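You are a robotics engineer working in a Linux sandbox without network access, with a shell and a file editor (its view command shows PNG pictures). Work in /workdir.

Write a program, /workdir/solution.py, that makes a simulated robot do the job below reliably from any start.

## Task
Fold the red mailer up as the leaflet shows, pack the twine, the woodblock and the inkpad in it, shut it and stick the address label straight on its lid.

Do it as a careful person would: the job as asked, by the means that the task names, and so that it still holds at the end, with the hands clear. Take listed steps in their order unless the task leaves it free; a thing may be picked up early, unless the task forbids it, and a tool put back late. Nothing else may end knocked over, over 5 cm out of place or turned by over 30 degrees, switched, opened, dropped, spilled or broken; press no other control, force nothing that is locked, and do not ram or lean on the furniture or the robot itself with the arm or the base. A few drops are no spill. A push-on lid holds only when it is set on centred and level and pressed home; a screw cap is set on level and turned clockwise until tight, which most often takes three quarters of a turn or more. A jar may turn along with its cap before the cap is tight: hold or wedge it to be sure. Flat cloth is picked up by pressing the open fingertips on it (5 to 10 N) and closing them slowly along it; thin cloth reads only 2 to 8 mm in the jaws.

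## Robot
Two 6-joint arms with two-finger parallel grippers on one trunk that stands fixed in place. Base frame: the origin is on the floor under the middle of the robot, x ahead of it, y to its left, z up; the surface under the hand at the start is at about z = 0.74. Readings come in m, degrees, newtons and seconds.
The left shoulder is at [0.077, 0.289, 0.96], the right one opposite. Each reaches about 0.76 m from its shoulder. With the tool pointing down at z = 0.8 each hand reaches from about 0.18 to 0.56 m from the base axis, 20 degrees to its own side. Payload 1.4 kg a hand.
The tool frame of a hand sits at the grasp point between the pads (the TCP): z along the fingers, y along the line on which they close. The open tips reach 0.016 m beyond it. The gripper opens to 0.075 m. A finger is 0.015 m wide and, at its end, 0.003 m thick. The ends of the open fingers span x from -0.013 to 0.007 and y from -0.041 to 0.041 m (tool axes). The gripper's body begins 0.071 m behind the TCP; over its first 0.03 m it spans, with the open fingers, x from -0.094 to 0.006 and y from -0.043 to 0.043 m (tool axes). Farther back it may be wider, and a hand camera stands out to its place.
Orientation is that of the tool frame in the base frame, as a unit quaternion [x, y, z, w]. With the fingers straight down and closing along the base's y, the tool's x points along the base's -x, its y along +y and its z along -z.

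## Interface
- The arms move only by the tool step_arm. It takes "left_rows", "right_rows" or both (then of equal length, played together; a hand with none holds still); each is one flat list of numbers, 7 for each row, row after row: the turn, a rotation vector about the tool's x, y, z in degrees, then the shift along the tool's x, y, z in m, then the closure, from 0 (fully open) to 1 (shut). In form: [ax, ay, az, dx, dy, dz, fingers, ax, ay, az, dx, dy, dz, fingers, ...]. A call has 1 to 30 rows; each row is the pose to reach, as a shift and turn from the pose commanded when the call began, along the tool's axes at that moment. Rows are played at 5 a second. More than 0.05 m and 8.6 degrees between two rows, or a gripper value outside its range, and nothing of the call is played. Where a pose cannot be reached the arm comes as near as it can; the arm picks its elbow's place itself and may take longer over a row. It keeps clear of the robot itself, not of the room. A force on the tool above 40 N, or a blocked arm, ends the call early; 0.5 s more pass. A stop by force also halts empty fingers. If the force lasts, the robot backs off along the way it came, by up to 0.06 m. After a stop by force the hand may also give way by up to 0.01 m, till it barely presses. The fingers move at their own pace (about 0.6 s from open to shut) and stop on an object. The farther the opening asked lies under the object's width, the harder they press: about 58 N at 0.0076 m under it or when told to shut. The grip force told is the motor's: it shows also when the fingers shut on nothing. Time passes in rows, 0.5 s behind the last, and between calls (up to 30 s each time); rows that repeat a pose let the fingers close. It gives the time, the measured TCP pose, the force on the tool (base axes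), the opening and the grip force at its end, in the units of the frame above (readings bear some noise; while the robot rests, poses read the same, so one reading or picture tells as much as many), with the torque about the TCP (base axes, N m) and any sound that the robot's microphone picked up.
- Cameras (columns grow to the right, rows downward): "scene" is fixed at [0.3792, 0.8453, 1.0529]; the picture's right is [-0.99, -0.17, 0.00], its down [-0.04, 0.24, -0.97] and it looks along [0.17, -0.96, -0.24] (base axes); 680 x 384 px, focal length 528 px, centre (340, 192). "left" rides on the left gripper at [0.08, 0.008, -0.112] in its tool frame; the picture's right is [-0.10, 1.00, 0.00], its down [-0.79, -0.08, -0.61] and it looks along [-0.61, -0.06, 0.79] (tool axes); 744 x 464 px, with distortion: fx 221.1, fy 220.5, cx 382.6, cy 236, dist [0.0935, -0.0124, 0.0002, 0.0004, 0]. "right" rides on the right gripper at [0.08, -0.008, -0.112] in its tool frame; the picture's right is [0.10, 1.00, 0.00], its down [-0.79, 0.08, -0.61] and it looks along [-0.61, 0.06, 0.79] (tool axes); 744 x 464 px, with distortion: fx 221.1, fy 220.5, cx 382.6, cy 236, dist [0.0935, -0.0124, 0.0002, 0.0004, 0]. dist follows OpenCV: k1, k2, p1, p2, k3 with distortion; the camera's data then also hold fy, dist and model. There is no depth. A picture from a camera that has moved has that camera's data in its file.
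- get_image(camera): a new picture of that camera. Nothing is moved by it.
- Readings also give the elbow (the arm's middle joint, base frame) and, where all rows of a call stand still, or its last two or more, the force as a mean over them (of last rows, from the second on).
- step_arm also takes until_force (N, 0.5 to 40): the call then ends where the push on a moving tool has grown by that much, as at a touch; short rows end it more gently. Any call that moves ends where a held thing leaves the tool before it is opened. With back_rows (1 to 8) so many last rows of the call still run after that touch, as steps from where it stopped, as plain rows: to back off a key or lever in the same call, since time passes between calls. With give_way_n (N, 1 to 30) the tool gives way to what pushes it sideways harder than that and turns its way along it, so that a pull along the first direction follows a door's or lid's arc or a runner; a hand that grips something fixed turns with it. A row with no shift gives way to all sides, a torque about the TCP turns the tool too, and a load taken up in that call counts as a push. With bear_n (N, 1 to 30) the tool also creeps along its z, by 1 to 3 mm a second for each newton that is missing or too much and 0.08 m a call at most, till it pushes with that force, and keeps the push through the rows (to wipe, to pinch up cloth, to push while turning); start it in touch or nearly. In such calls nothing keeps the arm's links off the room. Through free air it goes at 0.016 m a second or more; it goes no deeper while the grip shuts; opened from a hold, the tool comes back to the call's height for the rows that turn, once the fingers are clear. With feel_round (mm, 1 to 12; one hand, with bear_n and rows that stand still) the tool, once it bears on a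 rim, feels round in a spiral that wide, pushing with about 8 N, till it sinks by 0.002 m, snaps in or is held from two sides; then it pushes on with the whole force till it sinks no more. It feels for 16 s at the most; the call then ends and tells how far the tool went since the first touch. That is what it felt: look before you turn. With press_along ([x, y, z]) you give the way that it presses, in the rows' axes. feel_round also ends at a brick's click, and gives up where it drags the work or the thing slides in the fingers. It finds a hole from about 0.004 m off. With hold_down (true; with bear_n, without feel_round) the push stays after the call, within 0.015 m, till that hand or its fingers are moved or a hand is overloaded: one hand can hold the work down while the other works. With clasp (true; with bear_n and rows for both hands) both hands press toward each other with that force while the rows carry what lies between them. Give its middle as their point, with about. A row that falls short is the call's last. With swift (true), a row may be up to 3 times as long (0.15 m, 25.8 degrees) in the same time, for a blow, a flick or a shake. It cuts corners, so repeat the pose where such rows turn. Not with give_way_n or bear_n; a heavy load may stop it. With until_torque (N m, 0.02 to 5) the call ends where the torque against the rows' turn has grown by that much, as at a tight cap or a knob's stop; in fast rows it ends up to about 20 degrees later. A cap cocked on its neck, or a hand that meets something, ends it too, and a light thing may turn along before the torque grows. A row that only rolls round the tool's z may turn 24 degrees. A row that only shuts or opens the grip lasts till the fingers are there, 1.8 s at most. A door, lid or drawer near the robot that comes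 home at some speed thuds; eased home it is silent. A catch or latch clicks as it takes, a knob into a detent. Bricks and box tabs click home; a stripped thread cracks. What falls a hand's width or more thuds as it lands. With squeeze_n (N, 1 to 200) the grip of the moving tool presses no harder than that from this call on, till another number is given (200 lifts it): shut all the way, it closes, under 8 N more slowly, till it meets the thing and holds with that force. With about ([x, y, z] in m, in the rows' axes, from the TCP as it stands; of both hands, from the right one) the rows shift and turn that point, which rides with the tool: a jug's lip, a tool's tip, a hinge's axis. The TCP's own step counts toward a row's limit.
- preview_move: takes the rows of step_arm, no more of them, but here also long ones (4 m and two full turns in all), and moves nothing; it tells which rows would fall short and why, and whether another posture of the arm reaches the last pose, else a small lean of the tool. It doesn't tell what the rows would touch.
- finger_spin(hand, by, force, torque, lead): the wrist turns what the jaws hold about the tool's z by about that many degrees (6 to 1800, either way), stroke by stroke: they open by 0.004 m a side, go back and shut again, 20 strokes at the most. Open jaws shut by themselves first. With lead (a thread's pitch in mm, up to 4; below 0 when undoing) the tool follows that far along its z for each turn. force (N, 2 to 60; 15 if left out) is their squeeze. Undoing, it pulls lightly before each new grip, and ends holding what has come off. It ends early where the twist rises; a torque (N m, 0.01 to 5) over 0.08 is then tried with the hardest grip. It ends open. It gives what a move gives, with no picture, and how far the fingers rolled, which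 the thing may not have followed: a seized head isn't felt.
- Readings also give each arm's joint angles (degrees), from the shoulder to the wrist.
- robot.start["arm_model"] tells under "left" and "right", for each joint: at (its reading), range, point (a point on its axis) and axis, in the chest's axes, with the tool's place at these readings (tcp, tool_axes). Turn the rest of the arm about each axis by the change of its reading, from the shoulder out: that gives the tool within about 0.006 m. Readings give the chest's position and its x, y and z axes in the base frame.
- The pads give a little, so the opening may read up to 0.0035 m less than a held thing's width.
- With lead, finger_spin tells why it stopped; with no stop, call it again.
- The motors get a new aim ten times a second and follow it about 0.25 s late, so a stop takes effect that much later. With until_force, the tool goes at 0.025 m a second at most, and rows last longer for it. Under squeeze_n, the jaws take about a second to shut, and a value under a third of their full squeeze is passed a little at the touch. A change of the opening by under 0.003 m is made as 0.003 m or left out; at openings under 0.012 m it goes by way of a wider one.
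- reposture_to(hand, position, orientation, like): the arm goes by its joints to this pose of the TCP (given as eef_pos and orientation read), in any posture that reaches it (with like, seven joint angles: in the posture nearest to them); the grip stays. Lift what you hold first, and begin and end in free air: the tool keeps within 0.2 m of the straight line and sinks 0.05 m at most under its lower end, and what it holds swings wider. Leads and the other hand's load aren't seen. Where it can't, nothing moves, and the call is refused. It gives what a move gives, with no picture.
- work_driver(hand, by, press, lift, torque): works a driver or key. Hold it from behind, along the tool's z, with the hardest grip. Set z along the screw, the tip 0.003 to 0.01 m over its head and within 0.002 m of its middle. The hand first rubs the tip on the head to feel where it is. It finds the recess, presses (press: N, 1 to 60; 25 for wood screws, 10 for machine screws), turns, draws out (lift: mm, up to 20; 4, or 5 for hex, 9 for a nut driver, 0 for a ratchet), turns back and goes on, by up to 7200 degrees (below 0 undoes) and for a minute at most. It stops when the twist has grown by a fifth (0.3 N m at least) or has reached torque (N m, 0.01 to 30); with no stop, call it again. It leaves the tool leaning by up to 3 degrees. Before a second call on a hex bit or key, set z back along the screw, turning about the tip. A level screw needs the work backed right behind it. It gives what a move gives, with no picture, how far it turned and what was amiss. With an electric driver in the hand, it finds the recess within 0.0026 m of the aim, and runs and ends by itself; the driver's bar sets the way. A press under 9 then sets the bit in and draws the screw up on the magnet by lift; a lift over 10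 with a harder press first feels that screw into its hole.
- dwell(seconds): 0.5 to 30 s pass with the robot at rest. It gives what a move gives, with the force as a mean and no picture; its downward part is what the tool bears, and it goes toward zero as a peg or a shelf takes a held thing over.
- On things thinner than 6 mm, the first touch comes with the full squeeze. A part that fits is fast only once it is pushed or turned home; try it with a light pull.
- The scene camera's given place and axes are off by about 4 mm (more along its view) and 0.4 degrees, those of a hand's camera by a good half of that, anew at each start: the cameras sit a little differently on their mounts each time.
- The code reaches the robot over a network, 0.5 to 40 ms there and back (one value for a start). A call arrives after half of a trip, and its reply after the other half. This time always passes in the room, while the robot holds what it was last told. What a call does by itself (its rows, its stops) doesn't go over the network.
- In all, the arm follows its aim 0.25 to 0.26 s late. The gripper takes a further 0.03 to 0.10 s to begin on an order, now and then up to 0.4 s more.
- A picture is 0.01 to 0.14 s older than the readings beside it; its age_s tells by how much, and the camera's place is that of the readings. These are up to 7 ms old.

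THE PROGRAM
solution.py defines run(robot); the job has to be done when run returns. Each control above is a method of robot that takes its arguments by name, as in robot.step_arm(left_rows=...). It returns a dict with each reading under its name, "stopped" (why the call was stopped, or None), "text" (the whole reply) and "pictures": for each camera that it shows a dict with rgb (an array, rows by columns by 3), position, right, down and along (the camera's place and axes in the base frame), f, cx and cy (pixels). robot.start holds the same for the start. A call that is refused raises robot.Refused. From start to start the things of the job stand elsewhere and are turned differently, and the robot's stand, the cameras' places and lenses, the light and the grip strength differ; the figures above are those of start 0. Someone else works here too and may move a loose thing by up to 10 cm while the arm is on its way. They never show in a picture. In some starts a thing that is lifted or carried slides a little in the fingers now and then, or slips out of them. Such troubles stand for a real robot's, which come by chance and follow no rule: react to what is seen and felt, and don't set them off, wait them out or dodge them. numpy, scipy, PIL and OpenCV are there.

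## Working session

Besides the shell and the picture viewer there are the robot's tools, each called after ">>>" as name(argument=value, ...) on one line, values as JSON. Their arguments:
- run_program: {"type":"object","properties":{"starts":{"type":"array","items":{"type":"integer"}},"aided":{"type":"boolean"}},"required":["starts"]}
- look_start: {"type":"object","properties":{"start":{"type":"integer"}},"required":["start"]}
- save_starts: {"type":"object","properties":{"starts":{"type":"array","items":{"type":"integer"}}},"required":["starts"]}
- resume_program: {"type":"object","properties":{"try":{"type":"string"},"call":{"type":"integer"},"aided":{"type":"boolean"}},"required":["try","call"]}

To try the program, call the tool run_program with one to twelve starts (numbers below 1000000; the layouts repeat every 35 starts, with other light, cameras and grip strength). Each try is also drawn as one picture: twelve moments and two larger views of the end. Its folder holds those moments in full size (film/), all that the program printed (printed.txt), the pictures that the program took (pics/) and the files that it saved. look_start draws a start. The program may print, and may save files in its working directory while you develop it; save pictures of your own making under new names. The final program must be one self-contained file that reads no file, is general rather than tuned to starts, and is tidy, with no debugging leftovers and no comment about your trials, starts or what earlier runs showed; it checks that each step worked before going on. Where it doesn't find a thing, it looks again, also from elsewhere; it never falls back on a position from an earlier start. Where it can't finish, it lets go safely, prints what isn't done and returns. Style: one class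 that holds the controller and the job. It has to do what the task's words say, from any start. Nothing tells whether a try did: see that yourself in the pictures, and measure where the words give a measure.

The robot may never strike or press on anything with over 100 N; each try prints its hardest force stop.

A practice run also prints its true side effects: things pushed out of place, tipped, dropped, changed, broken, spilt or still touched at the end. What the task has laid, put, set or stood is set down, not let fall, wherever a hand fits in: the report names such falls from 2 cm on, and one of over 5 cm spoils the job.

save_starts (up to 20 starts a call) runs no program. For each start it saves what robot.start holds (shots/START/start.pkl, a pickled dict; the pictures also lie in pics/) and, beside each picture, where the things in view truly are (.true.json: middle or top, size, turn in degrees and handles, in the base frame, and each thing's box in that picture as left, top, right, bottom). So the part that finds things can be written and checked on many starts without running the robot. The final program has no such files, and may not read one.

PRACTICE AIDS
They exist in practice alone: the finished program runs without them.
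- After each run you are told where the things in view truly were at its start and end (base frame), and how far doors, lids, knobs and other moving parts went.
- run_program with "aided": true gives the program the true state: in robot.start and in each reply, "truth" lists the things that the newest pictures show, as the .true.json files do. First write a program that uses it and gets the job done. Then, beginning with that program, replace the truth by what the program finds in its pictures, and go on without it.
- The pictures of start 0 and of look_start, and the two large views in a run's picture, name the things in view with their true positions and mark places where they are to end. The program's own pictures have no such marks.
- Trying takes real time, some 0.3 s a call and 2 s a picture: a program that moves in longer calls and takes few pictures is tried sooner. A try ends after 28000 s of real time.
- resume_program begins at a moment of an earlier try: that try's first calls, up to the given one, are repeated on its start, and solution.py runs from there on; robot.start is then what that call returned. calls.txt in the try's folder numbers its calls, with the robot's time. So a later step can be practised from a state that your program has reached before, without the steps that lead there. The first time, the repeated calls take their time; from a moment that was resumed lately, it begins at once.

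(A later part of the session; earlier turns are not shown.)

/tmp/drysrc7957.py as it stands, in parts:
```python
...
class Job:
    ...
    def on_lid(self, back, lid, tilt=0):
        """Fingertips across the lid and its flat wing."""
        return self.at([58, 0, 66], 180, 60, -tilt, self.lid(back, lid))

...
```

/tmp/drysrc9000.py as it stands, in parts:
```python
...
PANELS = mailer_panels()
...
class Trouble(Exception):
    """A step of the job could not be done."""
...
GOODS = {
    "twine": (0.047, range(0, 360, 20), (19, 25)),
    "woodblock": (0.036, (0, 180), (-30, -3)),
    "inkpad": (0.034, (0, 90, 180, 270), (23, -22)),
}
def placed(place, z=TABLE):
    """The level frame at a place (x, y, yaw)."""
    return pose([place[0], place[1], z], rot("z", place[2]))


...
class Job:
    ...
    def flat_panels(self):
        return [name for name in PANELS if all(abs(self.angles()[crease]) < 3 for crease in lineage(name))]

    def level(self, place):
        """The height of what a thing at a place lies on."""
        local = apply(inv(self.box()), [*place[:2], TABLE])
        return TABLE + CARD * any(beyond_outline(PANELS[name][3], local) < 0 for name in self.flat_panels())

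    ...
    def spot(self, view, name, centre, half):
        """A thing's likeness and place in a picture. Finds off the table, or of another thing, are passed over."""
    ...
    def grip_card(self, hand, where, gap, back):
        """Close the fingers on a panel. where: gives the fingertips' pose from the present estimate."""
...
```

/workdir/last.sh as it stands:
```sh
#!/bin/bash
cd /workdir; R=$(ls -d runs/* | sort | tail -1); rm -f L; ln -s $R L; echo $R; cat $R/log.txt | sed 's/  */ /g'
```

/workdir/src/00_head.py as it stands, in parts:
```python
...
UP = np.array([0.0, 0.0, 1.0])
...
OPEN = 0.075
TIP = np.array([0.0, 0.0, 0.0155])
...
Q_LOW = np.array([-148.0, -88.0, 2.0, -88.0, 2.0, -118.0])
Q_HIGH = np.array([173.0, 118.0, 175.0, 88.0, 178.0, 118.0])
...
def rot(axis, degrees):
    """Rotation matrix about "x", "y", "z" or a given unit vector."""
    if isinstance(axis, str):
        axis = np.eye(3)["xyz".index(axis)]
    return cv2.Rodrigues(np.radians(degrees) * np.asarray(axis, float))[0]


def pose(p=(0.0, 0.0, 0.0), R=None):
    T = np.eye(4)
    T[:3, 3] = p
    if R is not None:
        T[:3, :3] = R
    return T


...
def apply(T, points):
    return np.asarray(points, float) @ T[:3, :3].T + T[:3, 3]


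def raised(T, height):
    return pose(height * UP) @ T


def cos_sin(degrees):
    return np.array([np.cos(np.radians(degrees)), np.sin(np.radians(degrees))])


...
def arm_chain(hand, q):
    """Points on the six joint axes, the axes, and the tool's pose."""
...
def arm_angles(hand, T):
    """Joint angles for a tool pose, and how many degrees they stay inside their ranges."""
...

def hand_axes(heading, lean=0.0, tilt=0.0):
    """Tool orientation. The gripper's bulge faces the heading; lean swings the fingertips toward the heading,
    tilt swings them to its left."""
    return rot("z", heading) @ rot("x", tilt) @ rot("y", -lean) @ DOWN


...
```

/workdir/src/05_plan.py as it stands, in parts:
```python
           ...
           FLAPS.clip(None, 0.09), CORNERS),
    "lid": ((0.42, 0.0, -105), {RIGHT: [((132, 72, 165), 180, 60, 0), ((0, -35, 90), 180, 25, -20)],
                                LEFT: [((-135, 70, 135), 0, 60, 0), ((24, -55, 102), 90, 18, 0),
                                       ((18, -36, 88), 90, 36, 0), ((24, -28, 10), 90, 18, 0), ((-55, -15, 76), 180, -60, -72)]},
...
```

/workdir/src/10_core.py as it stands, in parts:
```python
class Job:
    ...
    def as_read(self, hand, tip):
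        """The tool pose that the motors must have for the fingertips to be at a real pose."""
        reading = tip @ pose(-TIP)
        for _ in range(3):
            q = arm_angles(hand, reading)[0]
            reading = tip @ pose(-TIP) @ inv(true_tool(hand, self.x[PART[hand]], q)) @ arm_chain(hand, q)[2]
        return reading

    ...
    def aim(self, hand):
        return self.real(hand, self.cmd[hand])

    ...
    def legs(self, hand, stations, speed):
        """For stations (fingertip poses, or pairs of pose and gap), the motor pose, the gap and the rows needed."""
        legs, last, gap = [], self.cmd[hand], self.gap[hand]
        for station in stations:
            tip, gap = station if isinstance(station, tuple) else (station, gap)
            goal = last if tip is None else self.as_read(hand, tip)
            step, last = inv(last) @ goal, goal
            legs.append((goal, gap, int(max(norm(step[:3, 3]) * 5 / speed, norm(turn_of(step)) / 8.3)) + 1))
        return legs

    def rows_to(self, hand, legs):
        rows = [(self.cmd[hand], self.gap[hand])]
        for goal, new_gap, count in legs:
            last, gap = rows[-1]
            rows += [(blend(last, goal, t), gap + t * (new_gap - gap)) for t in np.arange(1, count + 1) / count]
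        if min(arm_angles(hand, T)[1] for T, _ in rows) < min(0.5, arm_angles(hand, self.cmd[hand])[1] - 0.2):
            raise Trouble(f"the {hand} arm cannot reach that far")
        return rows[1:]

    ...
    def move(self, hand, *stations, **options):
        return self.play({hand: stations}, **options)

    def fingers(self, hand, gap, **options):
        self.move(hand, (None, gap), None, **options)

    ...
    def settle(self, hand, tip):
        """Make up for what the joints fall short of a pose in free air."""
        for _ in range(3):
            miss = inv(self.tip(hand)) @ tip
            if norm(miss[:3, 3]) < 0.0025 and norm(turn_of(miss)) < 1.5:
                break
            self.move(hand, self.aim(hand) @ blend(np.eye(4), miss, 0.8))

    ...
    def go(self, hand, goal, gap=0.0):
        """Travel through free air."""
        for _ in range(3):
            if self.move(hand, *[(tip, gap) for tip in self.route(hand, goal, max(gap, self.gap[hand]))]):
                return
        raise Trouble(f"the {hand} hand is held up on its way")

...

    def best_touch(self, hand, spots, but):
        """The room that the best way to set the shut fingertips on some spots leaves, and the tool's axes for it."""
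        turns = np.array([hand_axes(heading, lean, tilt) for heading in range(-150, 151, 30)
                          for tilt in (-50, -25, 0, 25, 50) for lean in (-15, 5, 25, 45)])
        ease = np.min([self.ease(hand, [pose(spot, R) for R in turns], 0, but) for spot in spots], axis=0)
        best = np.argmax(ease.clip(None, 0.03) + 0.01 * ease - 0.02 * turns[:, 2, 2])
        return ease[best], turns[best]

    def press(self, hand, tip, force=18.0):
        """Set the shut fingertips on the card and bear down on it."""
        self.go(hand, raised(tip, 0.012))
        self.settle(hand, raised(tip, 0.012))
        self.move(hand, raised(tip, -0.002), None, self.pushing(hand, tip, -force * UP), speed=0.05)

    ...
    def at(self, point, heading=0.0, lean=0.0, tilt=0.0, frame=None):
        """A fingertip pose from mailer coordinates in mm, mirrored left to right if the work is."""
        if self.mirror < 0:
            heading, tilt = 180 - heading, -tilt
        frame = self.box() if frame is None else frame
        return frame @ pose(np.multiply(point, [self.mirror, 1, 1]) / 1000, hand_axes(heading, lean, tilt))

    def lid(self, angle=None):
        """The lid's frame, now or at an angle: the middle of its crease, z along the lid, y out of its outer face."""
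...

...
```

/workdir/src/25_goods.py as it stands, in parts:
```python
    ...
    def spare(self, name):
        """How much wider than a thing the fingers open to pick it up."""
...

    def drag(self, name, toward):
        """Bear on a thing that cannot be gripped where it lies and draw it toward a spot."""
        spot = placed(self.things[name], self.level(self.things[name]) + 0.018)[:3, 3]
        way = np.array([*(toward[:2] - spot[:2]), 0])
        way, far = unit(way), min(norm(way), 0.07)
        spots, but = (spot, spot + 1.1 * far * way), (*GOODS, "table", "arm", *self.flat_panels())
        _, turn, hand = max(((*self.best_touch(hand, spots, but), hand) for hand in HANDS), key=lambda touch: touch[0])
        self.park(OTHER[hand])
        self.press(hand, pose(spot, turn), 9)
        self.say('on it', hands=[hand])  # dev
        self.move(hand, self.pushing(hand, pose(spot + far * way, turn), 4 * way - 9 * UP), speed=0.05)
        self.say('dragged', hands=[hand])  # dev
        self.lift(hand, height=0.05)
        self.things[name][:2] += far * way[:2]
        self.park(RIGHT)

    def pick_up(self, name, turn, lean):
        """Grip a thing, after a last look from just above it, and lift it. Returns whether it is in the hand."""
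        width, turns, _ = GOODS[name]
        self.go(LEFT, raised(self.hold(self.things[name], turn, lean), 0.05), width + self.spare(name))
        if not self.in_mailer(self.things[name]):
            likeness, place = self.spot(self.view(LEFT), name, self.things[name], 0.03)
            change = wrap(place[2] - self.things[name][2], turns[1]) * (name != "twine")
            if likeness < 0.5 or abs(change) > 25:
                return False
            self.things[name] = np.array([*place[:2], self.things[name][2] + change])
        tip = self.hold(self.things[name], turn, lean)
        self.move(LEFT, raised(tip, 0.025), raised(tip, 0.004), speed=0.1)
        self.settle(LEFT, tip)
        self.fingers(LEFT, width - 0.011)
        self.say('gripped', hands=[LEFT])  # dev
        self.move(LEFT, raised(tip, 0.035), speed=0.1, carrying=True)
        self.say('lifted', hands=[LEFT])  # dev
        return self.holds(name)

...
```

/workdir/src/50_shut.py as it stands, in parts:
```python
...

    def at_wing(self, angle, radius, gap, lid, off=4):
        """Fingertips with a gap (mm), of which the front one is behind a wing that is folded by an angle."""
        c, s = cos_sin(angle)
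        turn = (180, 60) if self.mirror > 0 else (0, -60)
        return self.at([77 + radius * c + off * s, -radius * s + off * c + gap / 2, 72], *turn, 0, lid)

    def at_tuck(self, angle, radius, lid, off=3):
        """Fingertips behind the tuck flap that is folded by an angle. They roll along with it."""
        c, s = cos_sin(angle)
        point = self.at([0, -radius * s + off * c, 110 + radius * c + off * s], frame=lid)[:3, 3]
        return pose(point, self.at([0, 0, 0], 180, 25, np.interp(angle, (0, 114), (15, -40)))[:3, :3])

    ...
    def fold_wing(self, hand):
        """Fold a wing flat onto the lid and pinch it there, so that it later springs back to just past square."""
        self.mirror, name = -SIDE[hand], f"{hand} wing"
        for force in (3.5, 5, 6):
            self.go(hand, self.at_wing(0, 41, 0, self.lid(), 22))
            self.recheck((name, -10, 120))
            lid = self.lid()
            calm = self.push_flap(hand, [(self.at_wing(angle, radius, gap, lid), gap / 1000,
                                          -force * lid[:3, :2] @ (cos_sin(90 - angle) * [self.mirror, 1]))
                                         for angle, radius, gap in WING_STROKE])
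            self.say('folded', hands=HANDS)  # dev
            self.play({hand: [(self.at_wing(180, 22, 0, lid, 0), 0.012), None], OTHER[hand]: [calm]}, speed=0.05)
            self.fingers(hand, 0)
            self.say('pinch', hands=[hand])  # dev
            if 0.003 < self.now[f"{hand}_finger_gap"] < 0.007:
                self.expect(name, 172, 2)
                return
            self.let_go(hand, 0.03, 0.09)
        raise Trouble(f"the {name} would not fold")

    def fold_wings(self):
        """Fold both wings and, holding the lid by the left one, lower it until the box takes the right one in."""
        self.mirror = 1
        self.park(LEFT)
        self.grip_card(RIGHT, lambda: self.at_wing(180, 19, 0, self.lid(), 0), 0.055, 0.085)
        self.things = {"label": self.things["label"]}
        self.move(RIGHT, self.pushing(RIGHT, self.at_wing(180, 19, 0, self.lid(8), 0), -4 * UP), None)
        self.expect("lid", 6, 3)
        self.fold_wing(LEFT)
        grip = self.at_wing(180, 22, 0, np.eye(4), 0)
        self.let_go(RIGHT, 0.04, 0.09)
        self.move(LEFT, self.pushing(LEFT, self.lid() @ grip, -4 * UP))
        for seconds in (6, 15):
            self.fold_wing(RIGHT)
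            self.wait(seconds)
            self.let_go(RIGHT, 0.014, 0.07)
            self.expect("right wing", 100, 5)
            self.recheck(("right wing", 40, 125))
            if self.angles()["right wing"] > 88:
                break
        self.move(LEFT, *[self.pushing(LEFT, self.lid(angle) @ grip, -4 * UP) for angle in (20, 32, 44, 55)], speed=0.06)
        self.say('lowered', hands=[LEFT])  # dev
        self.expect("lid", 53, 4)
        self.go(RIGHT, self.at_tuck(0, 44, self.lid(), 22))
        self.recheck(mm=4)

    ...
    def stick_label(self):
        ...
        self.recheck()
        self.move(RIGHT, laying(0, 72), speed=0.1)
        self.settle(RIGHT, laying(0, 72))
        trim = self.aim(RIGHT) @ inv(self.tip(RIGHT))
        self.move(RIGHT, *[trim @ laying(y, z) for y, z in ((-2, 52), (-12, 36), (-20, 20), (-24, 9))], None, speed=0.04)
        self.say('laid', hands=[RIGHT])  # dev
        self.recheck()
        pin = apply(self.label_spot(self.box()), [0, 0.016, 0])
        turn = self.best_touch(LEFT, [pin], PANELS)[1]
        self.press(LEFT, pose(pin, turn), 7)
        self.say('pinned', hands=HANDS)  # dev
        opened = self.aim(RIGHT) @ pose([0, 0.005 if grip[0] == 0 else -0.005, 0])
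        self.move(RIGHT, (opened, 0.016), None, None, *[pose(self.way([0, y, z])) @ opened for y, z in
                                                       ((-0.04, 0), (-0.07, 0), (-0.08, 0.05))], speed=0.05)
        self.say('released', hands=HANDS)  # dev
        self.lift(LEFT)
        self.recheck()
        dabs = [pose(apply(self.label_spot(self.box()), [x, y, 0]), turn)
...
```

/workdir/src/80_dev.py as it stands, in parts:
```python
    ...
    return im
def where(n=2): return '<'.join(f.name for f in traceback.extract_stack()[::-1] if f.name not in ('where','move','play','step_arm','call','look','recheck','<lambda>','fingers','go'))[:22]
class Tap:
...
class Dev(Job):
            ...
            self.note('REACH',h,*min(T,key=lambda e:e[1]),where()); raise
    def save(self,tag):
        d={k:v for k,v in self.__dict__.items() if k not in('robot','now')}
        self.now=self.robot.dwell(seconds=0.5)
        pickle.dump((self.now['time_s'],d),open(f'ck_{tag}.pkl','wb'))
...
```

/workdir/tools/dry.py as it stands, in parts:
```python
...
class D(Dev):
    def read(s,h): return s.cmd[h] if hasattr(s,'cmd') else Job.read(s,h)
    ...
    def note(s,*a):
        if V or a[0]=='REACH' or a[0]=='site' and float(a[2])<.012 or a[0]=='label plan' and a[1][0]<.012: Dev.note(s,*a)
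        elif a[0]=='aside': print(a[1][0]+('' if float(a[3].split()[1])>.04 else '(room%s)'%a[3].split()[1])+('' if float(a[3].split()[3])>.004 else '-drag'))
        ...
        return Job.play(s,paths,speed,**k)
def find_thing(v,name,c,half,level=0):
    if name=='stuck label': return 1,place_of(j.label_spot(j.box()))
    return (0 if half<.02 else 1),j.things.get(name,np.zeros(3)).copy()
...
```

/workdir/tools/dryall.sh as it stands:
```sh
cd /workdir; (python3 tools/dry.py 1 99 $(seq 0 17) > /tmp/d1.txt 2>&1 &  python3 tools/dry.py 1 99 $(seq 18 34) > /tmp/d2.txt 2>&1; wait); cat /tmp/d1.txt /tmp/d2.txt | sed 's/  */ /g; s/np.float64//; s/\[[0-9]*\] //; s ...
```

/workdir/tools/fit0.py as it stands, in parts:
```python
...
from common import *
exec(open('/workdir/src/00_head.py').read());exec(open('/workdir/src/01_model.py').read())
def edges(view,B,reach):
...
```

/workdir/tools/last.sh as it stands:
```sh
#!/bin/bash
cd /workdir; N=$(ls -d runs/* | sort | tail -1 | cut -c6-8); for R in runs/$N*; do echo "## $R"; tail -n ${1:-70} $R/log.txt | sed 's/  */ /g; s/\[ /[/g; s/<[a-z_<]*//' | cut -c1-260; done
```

```bash
cd /workdir && python3 - <<'EOF'
p='src/00_head.py'; s=open(p).read()
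s=s.replace('''def hand_axes(''','''def within_reach(hand, T):
    """A tool pose, turned a little about the fingertips if the wrist would be at its limit."""
    if arm_angles(hand, T)[1] < -8:
        raise Trouble(f"the {hand} arm cannot reach that far")
    for _ in range(5):
        q, margin = arm_angles(hand, T)
        if margin < 1:
            T = pose(apply(T, TIP), arm_chain(hand, np.clip(q, Q_LOW + 2, Q_HIGH - 2))[2][:3, :3]) @ pose(-TIP)
    return T


def hand_axes(''')
open(p,'w').write(s)
p='src/10_core.py'; s=open(p).read()
s=s.replace('''        if min(arm_angles(hand, T)[1] for T, _ in rows) < min(0.5, arm_angles(hand, self.cmd[hand])[1] - 0.2):
            raise Trouble(f"the {hand} arm cannot reach that far")
''','')
s=s.replace('goal = last if tip is None else self.as_read(hand, tip)','goal = last if tip is None else within_reach(hand, self.as_read(hand, tip))')
open(p,'w').write(s)
p='src/80_dev.py'; s=open(p).read()
a=s.index('    def rows_to('); b=s.index('    def save(')
s=s[:a]+'''    def legs(self,h,st,sp):
        T=[x[0] if isinstance(x,tuple) else x for x in st]; T=[arm_angles(h,self.as_read(h,t)) for t in T if t is not None]
        if T and min(e[1] for e in T)<1: self.note('REACH',h,*min(T,key=lambda e:e[1]),where())
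        return super().legs(h,st,sp)
'''+s[b:]
s=s.replace("'fingers','go')","'fingers','go','legs','<dictcomp>')")
open(p,'w').write(s)

p='src/25_goods.py'; s=open(p).read()
a=s.index('    def drag('); b=s.index('    def pick_up(')
s=s[:a]+'''    def drag(self, name, toward):
        """Close the fingers anyhow on a thing that cannot be gripped squarely, and slide it toward a spot."""
        place, gap = self.things[name], min(GOODS[name][0] + 1.5 * self.spare(name), OPEN)
        way = np.array([*(toward[:2] - place[:2]), 0])
        shift = pose(way * min(1, 0.08 / norm(way)))
        tips = [placed(place, self.level(place) + 0.007 + 0.0005 * abs(tilt)) @ pose(R=hand_axes(turn, lean, tilt))
                for turn in range(0, 360, 15) for lean in (-15, 5, 20, 35, 44, 51) for tilt in (-15, 0, 15)]
        ease = np.min([self.ease(LEFT, [T @ tip for tip in tips], gap, (name, "table", *self.flat_panels()))
                       for T in (pose(), pose(0.025 * UP), shift)], axis=0)
        tip = tips[np.argmax(ease.clip(None, 0.015) - [0.5 * tip[2, 3] + 0.005 * tip[2, 2] for tip in tips])]
        self.note('drag', name, '%.3f' % ease.max())  # dev
        self.go(LEFT, raised(tip, 0.025), gap)
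        self.move(LEFT, raised(tip, 0.004), speed=0.1)
        self.settle(LEFT, tip)
        self.fingers(LEFT, 0.02)
        self.move(LEFT, shift @ raised(self.aim(LEFT), 0.003), speed=0.08)
        self.move(LEFT, (None, gap), None, raised(self.aim(LEFT), 0.05), speed=0.12)
        self.things[name][:2] += shift[:2, 3]

'''+s[b:]
open(p,'w').write(s)
p='src/10_core.py'; s=open(p).read()
a=s.index('    def best_touch('); b=s.index('    def press(')
s=s[:a]+s[b:]; open(p,'w').write(s)
p='src/50_shut.py'; s=open(p).read()
s=s.replace('''        turn = self.best_touch(LEFT, [pin], PANELS)[1]
''','''        turns = np.array([hand_axes(heading, lean, tilt) for heading in range(-150, 31, 30)
                          for lean in (-15, 5, 25) for tilt in (-30, -15, 0, 15, 30)])
        ease = self.ease(LEFT, [pose(pin, R) for R in turns], 0, PANELS)
        turn = turns[np.argmax(ease.clip(None, 0.03) - 0.02 * turns[:, 2, 2])]
''')
s=s.replace('self.grip_card(RIGHT, lambda: self.at_wing(180, 19, 0, self.lid(), 0), 0.055, 0.085)','self.grip_card(RIGHT, lambda: self.on_lid(self.lid()) @ pose(R=rot("z", 0)), 0.055, 0.085)')
s=s.replace('''        self.grip_card(RIGHT, lambda: self.on_lid(self.lid()) @ pose(R=rot("z", 0)), 0.055, 0.085)''','''        turn = self.on_lid(self.lid(-9))[:3, :3]
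        self.grip_card(RIGHT, lambda: pose(self.on_lid(self.lid())[:3, 3], turn), 0.055, 0.085)''')
s=s.replace('self.at_wing(180, 19, 0, self.lid(8), 0)','self.on_lid(self.lid(8))').replace('self.at_wing(180, 22, 0, lid, 0)','self.on_lid(lid)').replace('self.at_wing(180, 22, 0, np.eye(4), 0)','self.on_lid(pose())')
a=s.index('    def at_wing('); b=s.index('    def at_tuck(')
s=s[:a]+'''    def on_lid(self, lid, x=56, y=0):
        """Fingertips that come from the side to a point on the lid."""
        return self.at([x, y, 71], *((180, 60) if self.mirror > 0 else (0, -60)), 0, lid)

    def at_wing(self, angle, radius, gap, lid, off=4):
        """Fingertips with a gap (mm), of which the front one is behind a wing that is folded by an angle."""
        c, s = cos_sin(angle)
        return self.on_lid(lid, 77 + radius * c + off * s, -radius * s + off * c + gap / 2)

'''+s[b:]
open(p,'w').write(s)
p='src/05_plan.py'; s=open(p).read()
s=s.replace('RIGHT: [((132, 72, 165), 180, 60, 0), ((0, -35, 90), 180, 25, -20)]','RIGHT: [((132, 83, 168), 180, 60, 9), ((0, -25, 90), 180, 25, -40)]')
s=s.replace('LEFT: [((-135, 70, 135), 0, 60, 0),','LEFT: [((-120, 72, 130), 180, -60, -6),')
open(p,'w').write(s)
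p='tools/dry.py'; s=open(p).read(); s=s.replace('def find_thing(v,name,c,half,level=0):','def find_thing(v,name,c,half,*a):').replace("a[0]=='REACH' or","a[0] in('REACH','drag') or"); open(p,'w').write(s)
EOF
grep -n "class Trouble" src/*; cat tools/dryall.sh; python3 build.py exp/all.py runs/062_start7/ck_10.pkl; (tools/dryall.sh > /tmp/dryall.txt 2>&1 &)
```

```text
src/02_state.py:28:class Trouble(Exception):
cd /workdir; (python3 tools/dry.py 1 99 $(seq 0 17) > /tmp/d1.txt 2>&1 &  python3 tools/dry.py 1 99 $(seq 18 34) > /tmp/d2.txt 2>&1; wait); cat /tmp/d1.txt /tmp/d2.txt | sed 's/  */ /g; s/np.float64//; s/\[[0-9]*\] //; s/array//; s/\(\.[0-9][0-9][0-9]\)[0-9]*/\1/g' | tr '\n' ' ' | sed 's/## layout/\n/g' | cut -c1-420
resume runs/062_start7 ['412']
```

```bash
cd /workdir; ls; wc -l src/*; cat /tmp/dryall.txt | cut -c1-220 | head -80
```

```text
L
bak
build.py
exp
last.sh
pics
runs
shots
solution.py
src
src_old
start0
tools
view
   175 src/00_head.py
   157 src/01_model.py
    31 src/02_state.py
   180 src/03_things.py
    45 src/04_table.py
    48 src/05_plan.py
   378 src/10_core.py
   101 src/20_survey.py
   142 src/25_goods.py
   130 src/27_site.py
   327 src/30_fold.py
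   225 src/50_shut.py
    34 src/70_work.py
    89 src/80_dev.py
     3 src/90_main.py
  2065 total
bash: line 366: tools/dryall.sh: Permission denied
```

>>> resume_program(try="062_start7", call=412, aided=true)

```text
start 7: the program ran to its end; ended at 735 s after 63 calls; force stops 0; side effects: kit label is still touched; picture: runs/063_start7/film.png
truly, at the start (base frame, m): red mailer middle [0.518, -0.2, 0.741], turned 38.0 degrees; twine middle [0.707, 0.089, 0.749], turned -27.0 degrees; red mailer inside top [0.516, -0.197, 0.743], turned 38.0 degrees; woodblock middle [0.548, 0.237, 0.749], turned 62.0 degrees; inkpad middle [0.65, 0.207, 0.749], turned 66.0 degrees; address label middle [0.68, -0.42, 0.815], turned -129.0 degrees; red mailer left lid wing middle [0.336, -0.126, 0.741], turned to 0.0 degrees (shut 90.0, open 0.0); red mailer left back ear middle [0.38, -0.201, 0.741], turned to 0.0 degrees (shut 90.0, open 0.0); red mailer lid middle [0.414, -0.066, 0.741], turned to -0.0 degrees (shut 90.0, open 0.0); red mailer back wall middle [0.466, -0.132, 0.741], turned to -0.0 degrees (shut 90.0, open 0.0); red mailer left outer wall middle [0.426, -0.272, 0.741], turned to -0.0 degrees (shut 90.0, open 0.0); red mailer left wall top middle [0.4, -0.292, 0.741], turned to 0.0 degrees (shut 90.0, open 0.0); red mailer left inner wall middle [0.375, -0.312, 0.741], turned to 0.0 degrees (shut 90.0, open 0.0); red mailer tuck flap middle [0.364, -0.003, 0.741], turned to -0.0 degrees (shut 90.0, open 0.0); red mailer right lid wing middle [0.491, -0.005, 0.741], turned to 0.0 degrees (shut 90.0, open 0.0); red mailer left front ear middle [0.484, -0.334, 0.741], turned to -0.0 degrees (shut 90.0, open 0.0)
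truly, at the end (base frame, m): address label middle [0.683, -0.422, 0.824], turned -129.0 degrees; label feeder middle [0.713, -0.447, 0.777], turned -129.0 degrees; red mailer right wall top middle [0.476, -0.136, 0.8], turned to 83.4 degrees (shut 90.0, open 0.0); red mailer right outer wall middle [0.476, -0.14, 0.771], turned to 89.6 degrees (shut 90.0, open 0.0); folded red t-shirt middle [0.545, -0.695, 0.771], turned -89.0 degrees; red mailer lid middle [0.474, -0.051, 0.797], turned to 91.3 degrees (shut 90.0, open 0.0); red mailer left wall top middle [0.47, 0.034, 0.8], turned to 80.8 degrees (shut 90.0, open 0.0); red mailer left outer wall middle [0.47, 0.037, 0.771], turned to 89.6 degrees (shut 90.0, open 0.0); red mailer left inner wall middle [0.471, 0.03, 0.772], turned to 98.4 degrees (shut 90.0, open 0.0); red mailer front wall middle [0.416, -0.053, 0.77], turned to 89.3 degrees (shut 90.0, open 0.0); shirt basket middle [0.97, -0.7, 0.782], turned -90.0 degrees; green t-shirt middle [0.971, -0.702, 0.774], its own corners (two of the hem, then the upper outer ends) [[0.939, -0.713, 0.753], [0.965, -0.72, 0.745], [1.029, -0.788, 0.745], [0.944, -0.602, 0.746]], the middle of its top edge [1.015, -0.685, 0.746], 21% lying open
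truly, parts that move: red mailer left lid wing turns from 90 (shut) to 0 (open) degrees: 0 at the start, 0 to 172 on the way, 103.3 at the end; red mailer left back ear turns from 90 (shut) to 0 (open) degrees: 0 at the start, 0 to 0 on the way, 0 at the end; red mailer lid turns from 90 (shut) to 0 (open) degrees: -0 at the start, -16.1 to 91.3 on the way, 91.3 at the end; red mailer back wall turns from 90 (shut) to 0 (open) degrees: -0 at the start, -0 to 91.3 on the way, 91.1 at the end; red mailer left outer wall turns from 90 (shut) to 0 (open) degrees: -0 at the start, -0 to 89.6 on the way, 89.6 at the end; red mailer left wall top turns from 90 (shut) to 0 (open) degrees: 0 at the start, 0 to 80.8 on the way, 80.8 at the end; red mailer left inner wall turns from 90 (shut) to 0 (open) degrees: 0 at the start, 0 to 98.6 on the way, 98.4 at the end; red mailer tuck flap turns from 90 (shut) to 0 (open) degrees: -0 at the start, -0.2 to 116 on the way, 88.2 at the end
```

```bash
cd /workdir; (bash tools/dryall.sh > /tmp/dryall.txt 2>&1 &) ; bash tools/last.sh 40
```

```text
## runs/063_start7
[628] ===== 10 fold the wings real 0
[640] grip: front 90 back 89 lid -10 Lfe 90 Louter 90 Ltop 81 Linner 99 Router 90 Rtop 83 Rinner 96 |box [459 -49 -99 0] |r [56 78 128] F[-0 -1 2] g2.0/51
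[649] look#131 fold_wing err [1 1 -0] Lwing 29/0
[652] folded: lid 7 Lwing 138 |box [453 -48 -99 0] |l [-59 40 127] F[-2 2 -1] g32.3/0 |r [52 41 128] F[2 3 5] g2.0/50
[655] pinch: Lwing 172 |l [-58 43 126] F[-2 2 2] g4.5/51
[658] look#133 fold_wing err [1 2 1] Rwing -5/0
[662] folded: Rbe 90 Rwing 135 |box [458 -54 -96 0] |l [-55 45 125] F[-1 -0 4] g4.3/51 |r [59 41 129] F[2 -6 -1] g32.0/1
[665] pinch: Rwing 172 |r [57 44 128] F[2 0 3] g4.7/51
[673] look#135 fold_wings err [2 2 -0] Rwing 104/102
[676] lowered: lid 53 Rwing 102 |box [459 -57 -94 2] |l [-57 -2 96] F[-0 0 6] g4.3/50
[682] ===== 11 shut the lid real 108
[682] grip [-60 -2 69] [-1 2 1]
[687] over: lid 56 tuck 116 |box [473 -55 -88 1] |l [-60 2 93] F[-0 4 5] g4.3/51 |r [3 -28 86] F[1 -7 0] g0.0/40
[689] tuck: tuck 109 |l [-62 4 94] F[1 1 0] g4.3/51 |r [1 -33 84] F[2 -6 2] g0.0/40
[690] lower: lid 64 |box [474 -52 -88 1] |l [-62 -0 84] F[0 3 3] g4.3/51 |r [-1 -35 69] F[-0 -2 2] g0.0/39
[691] lower: lid 70 tuck 103 |l [-63 -3 77] F[0 3 4] g4.3/51 |r [-3 -39 62] F[1 -1 2] g0.0/39
[692] lower: lid 75 tuck 101 |l [-62 -4 71] F[0 -1 4] g4.3/50 |r [-3 -39 52] F[2 -4 2] g0.0/39
[693] off: back 91 
[703] out: lid 73 Lwing 103 
[711] pressed: lid 91 tuck 88 |r [21 -35 57] F[-0 0 3] g0.0/40
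[713] look#141 tuck_in err [1 3 -0] lid 90/91
[715] ===== 12 stick the label on real 168
[727] seen label 0.85 [681 -416] err [1 5] 1 z815 tilt0
[727] label plan (np.float64(0.024), (180, 0, 45), array([0, -0, -88]))
[732] seen label 0.87 [683 -417] err [3 3] 1 z815 tilt0
[735] pinched: |r [357 176 84] F[-1 0 1] g0.3/50
[735] pinch [-0 -27 11]
[735] REACH right [-1 74 14 56 116 -62] -15.441053122923044 take_label
[735] EXC Trouble('the right arm cannot reach that far') ['legs: return super().legs(h,st,sp)', 'legs: goal = last if tip is None else within_reach(hand, self.as_r', 'within_reach: raise Trouble(f"the {hand} arm cannot reach that far")']
[735] END real 192: front 89 back 91 lid 91 tuck 88 Lfe 90 Louter 90 Ltop 81 Linner 98 Router 90 Rtop 83 Rinner 96 Rwing 102 
 rel twi [20 25 12] 84 t0 woo [-30 -3 12] 91 t0 ink [23 -24 12] -178 t0 add [378 197 84] -41 t0
```

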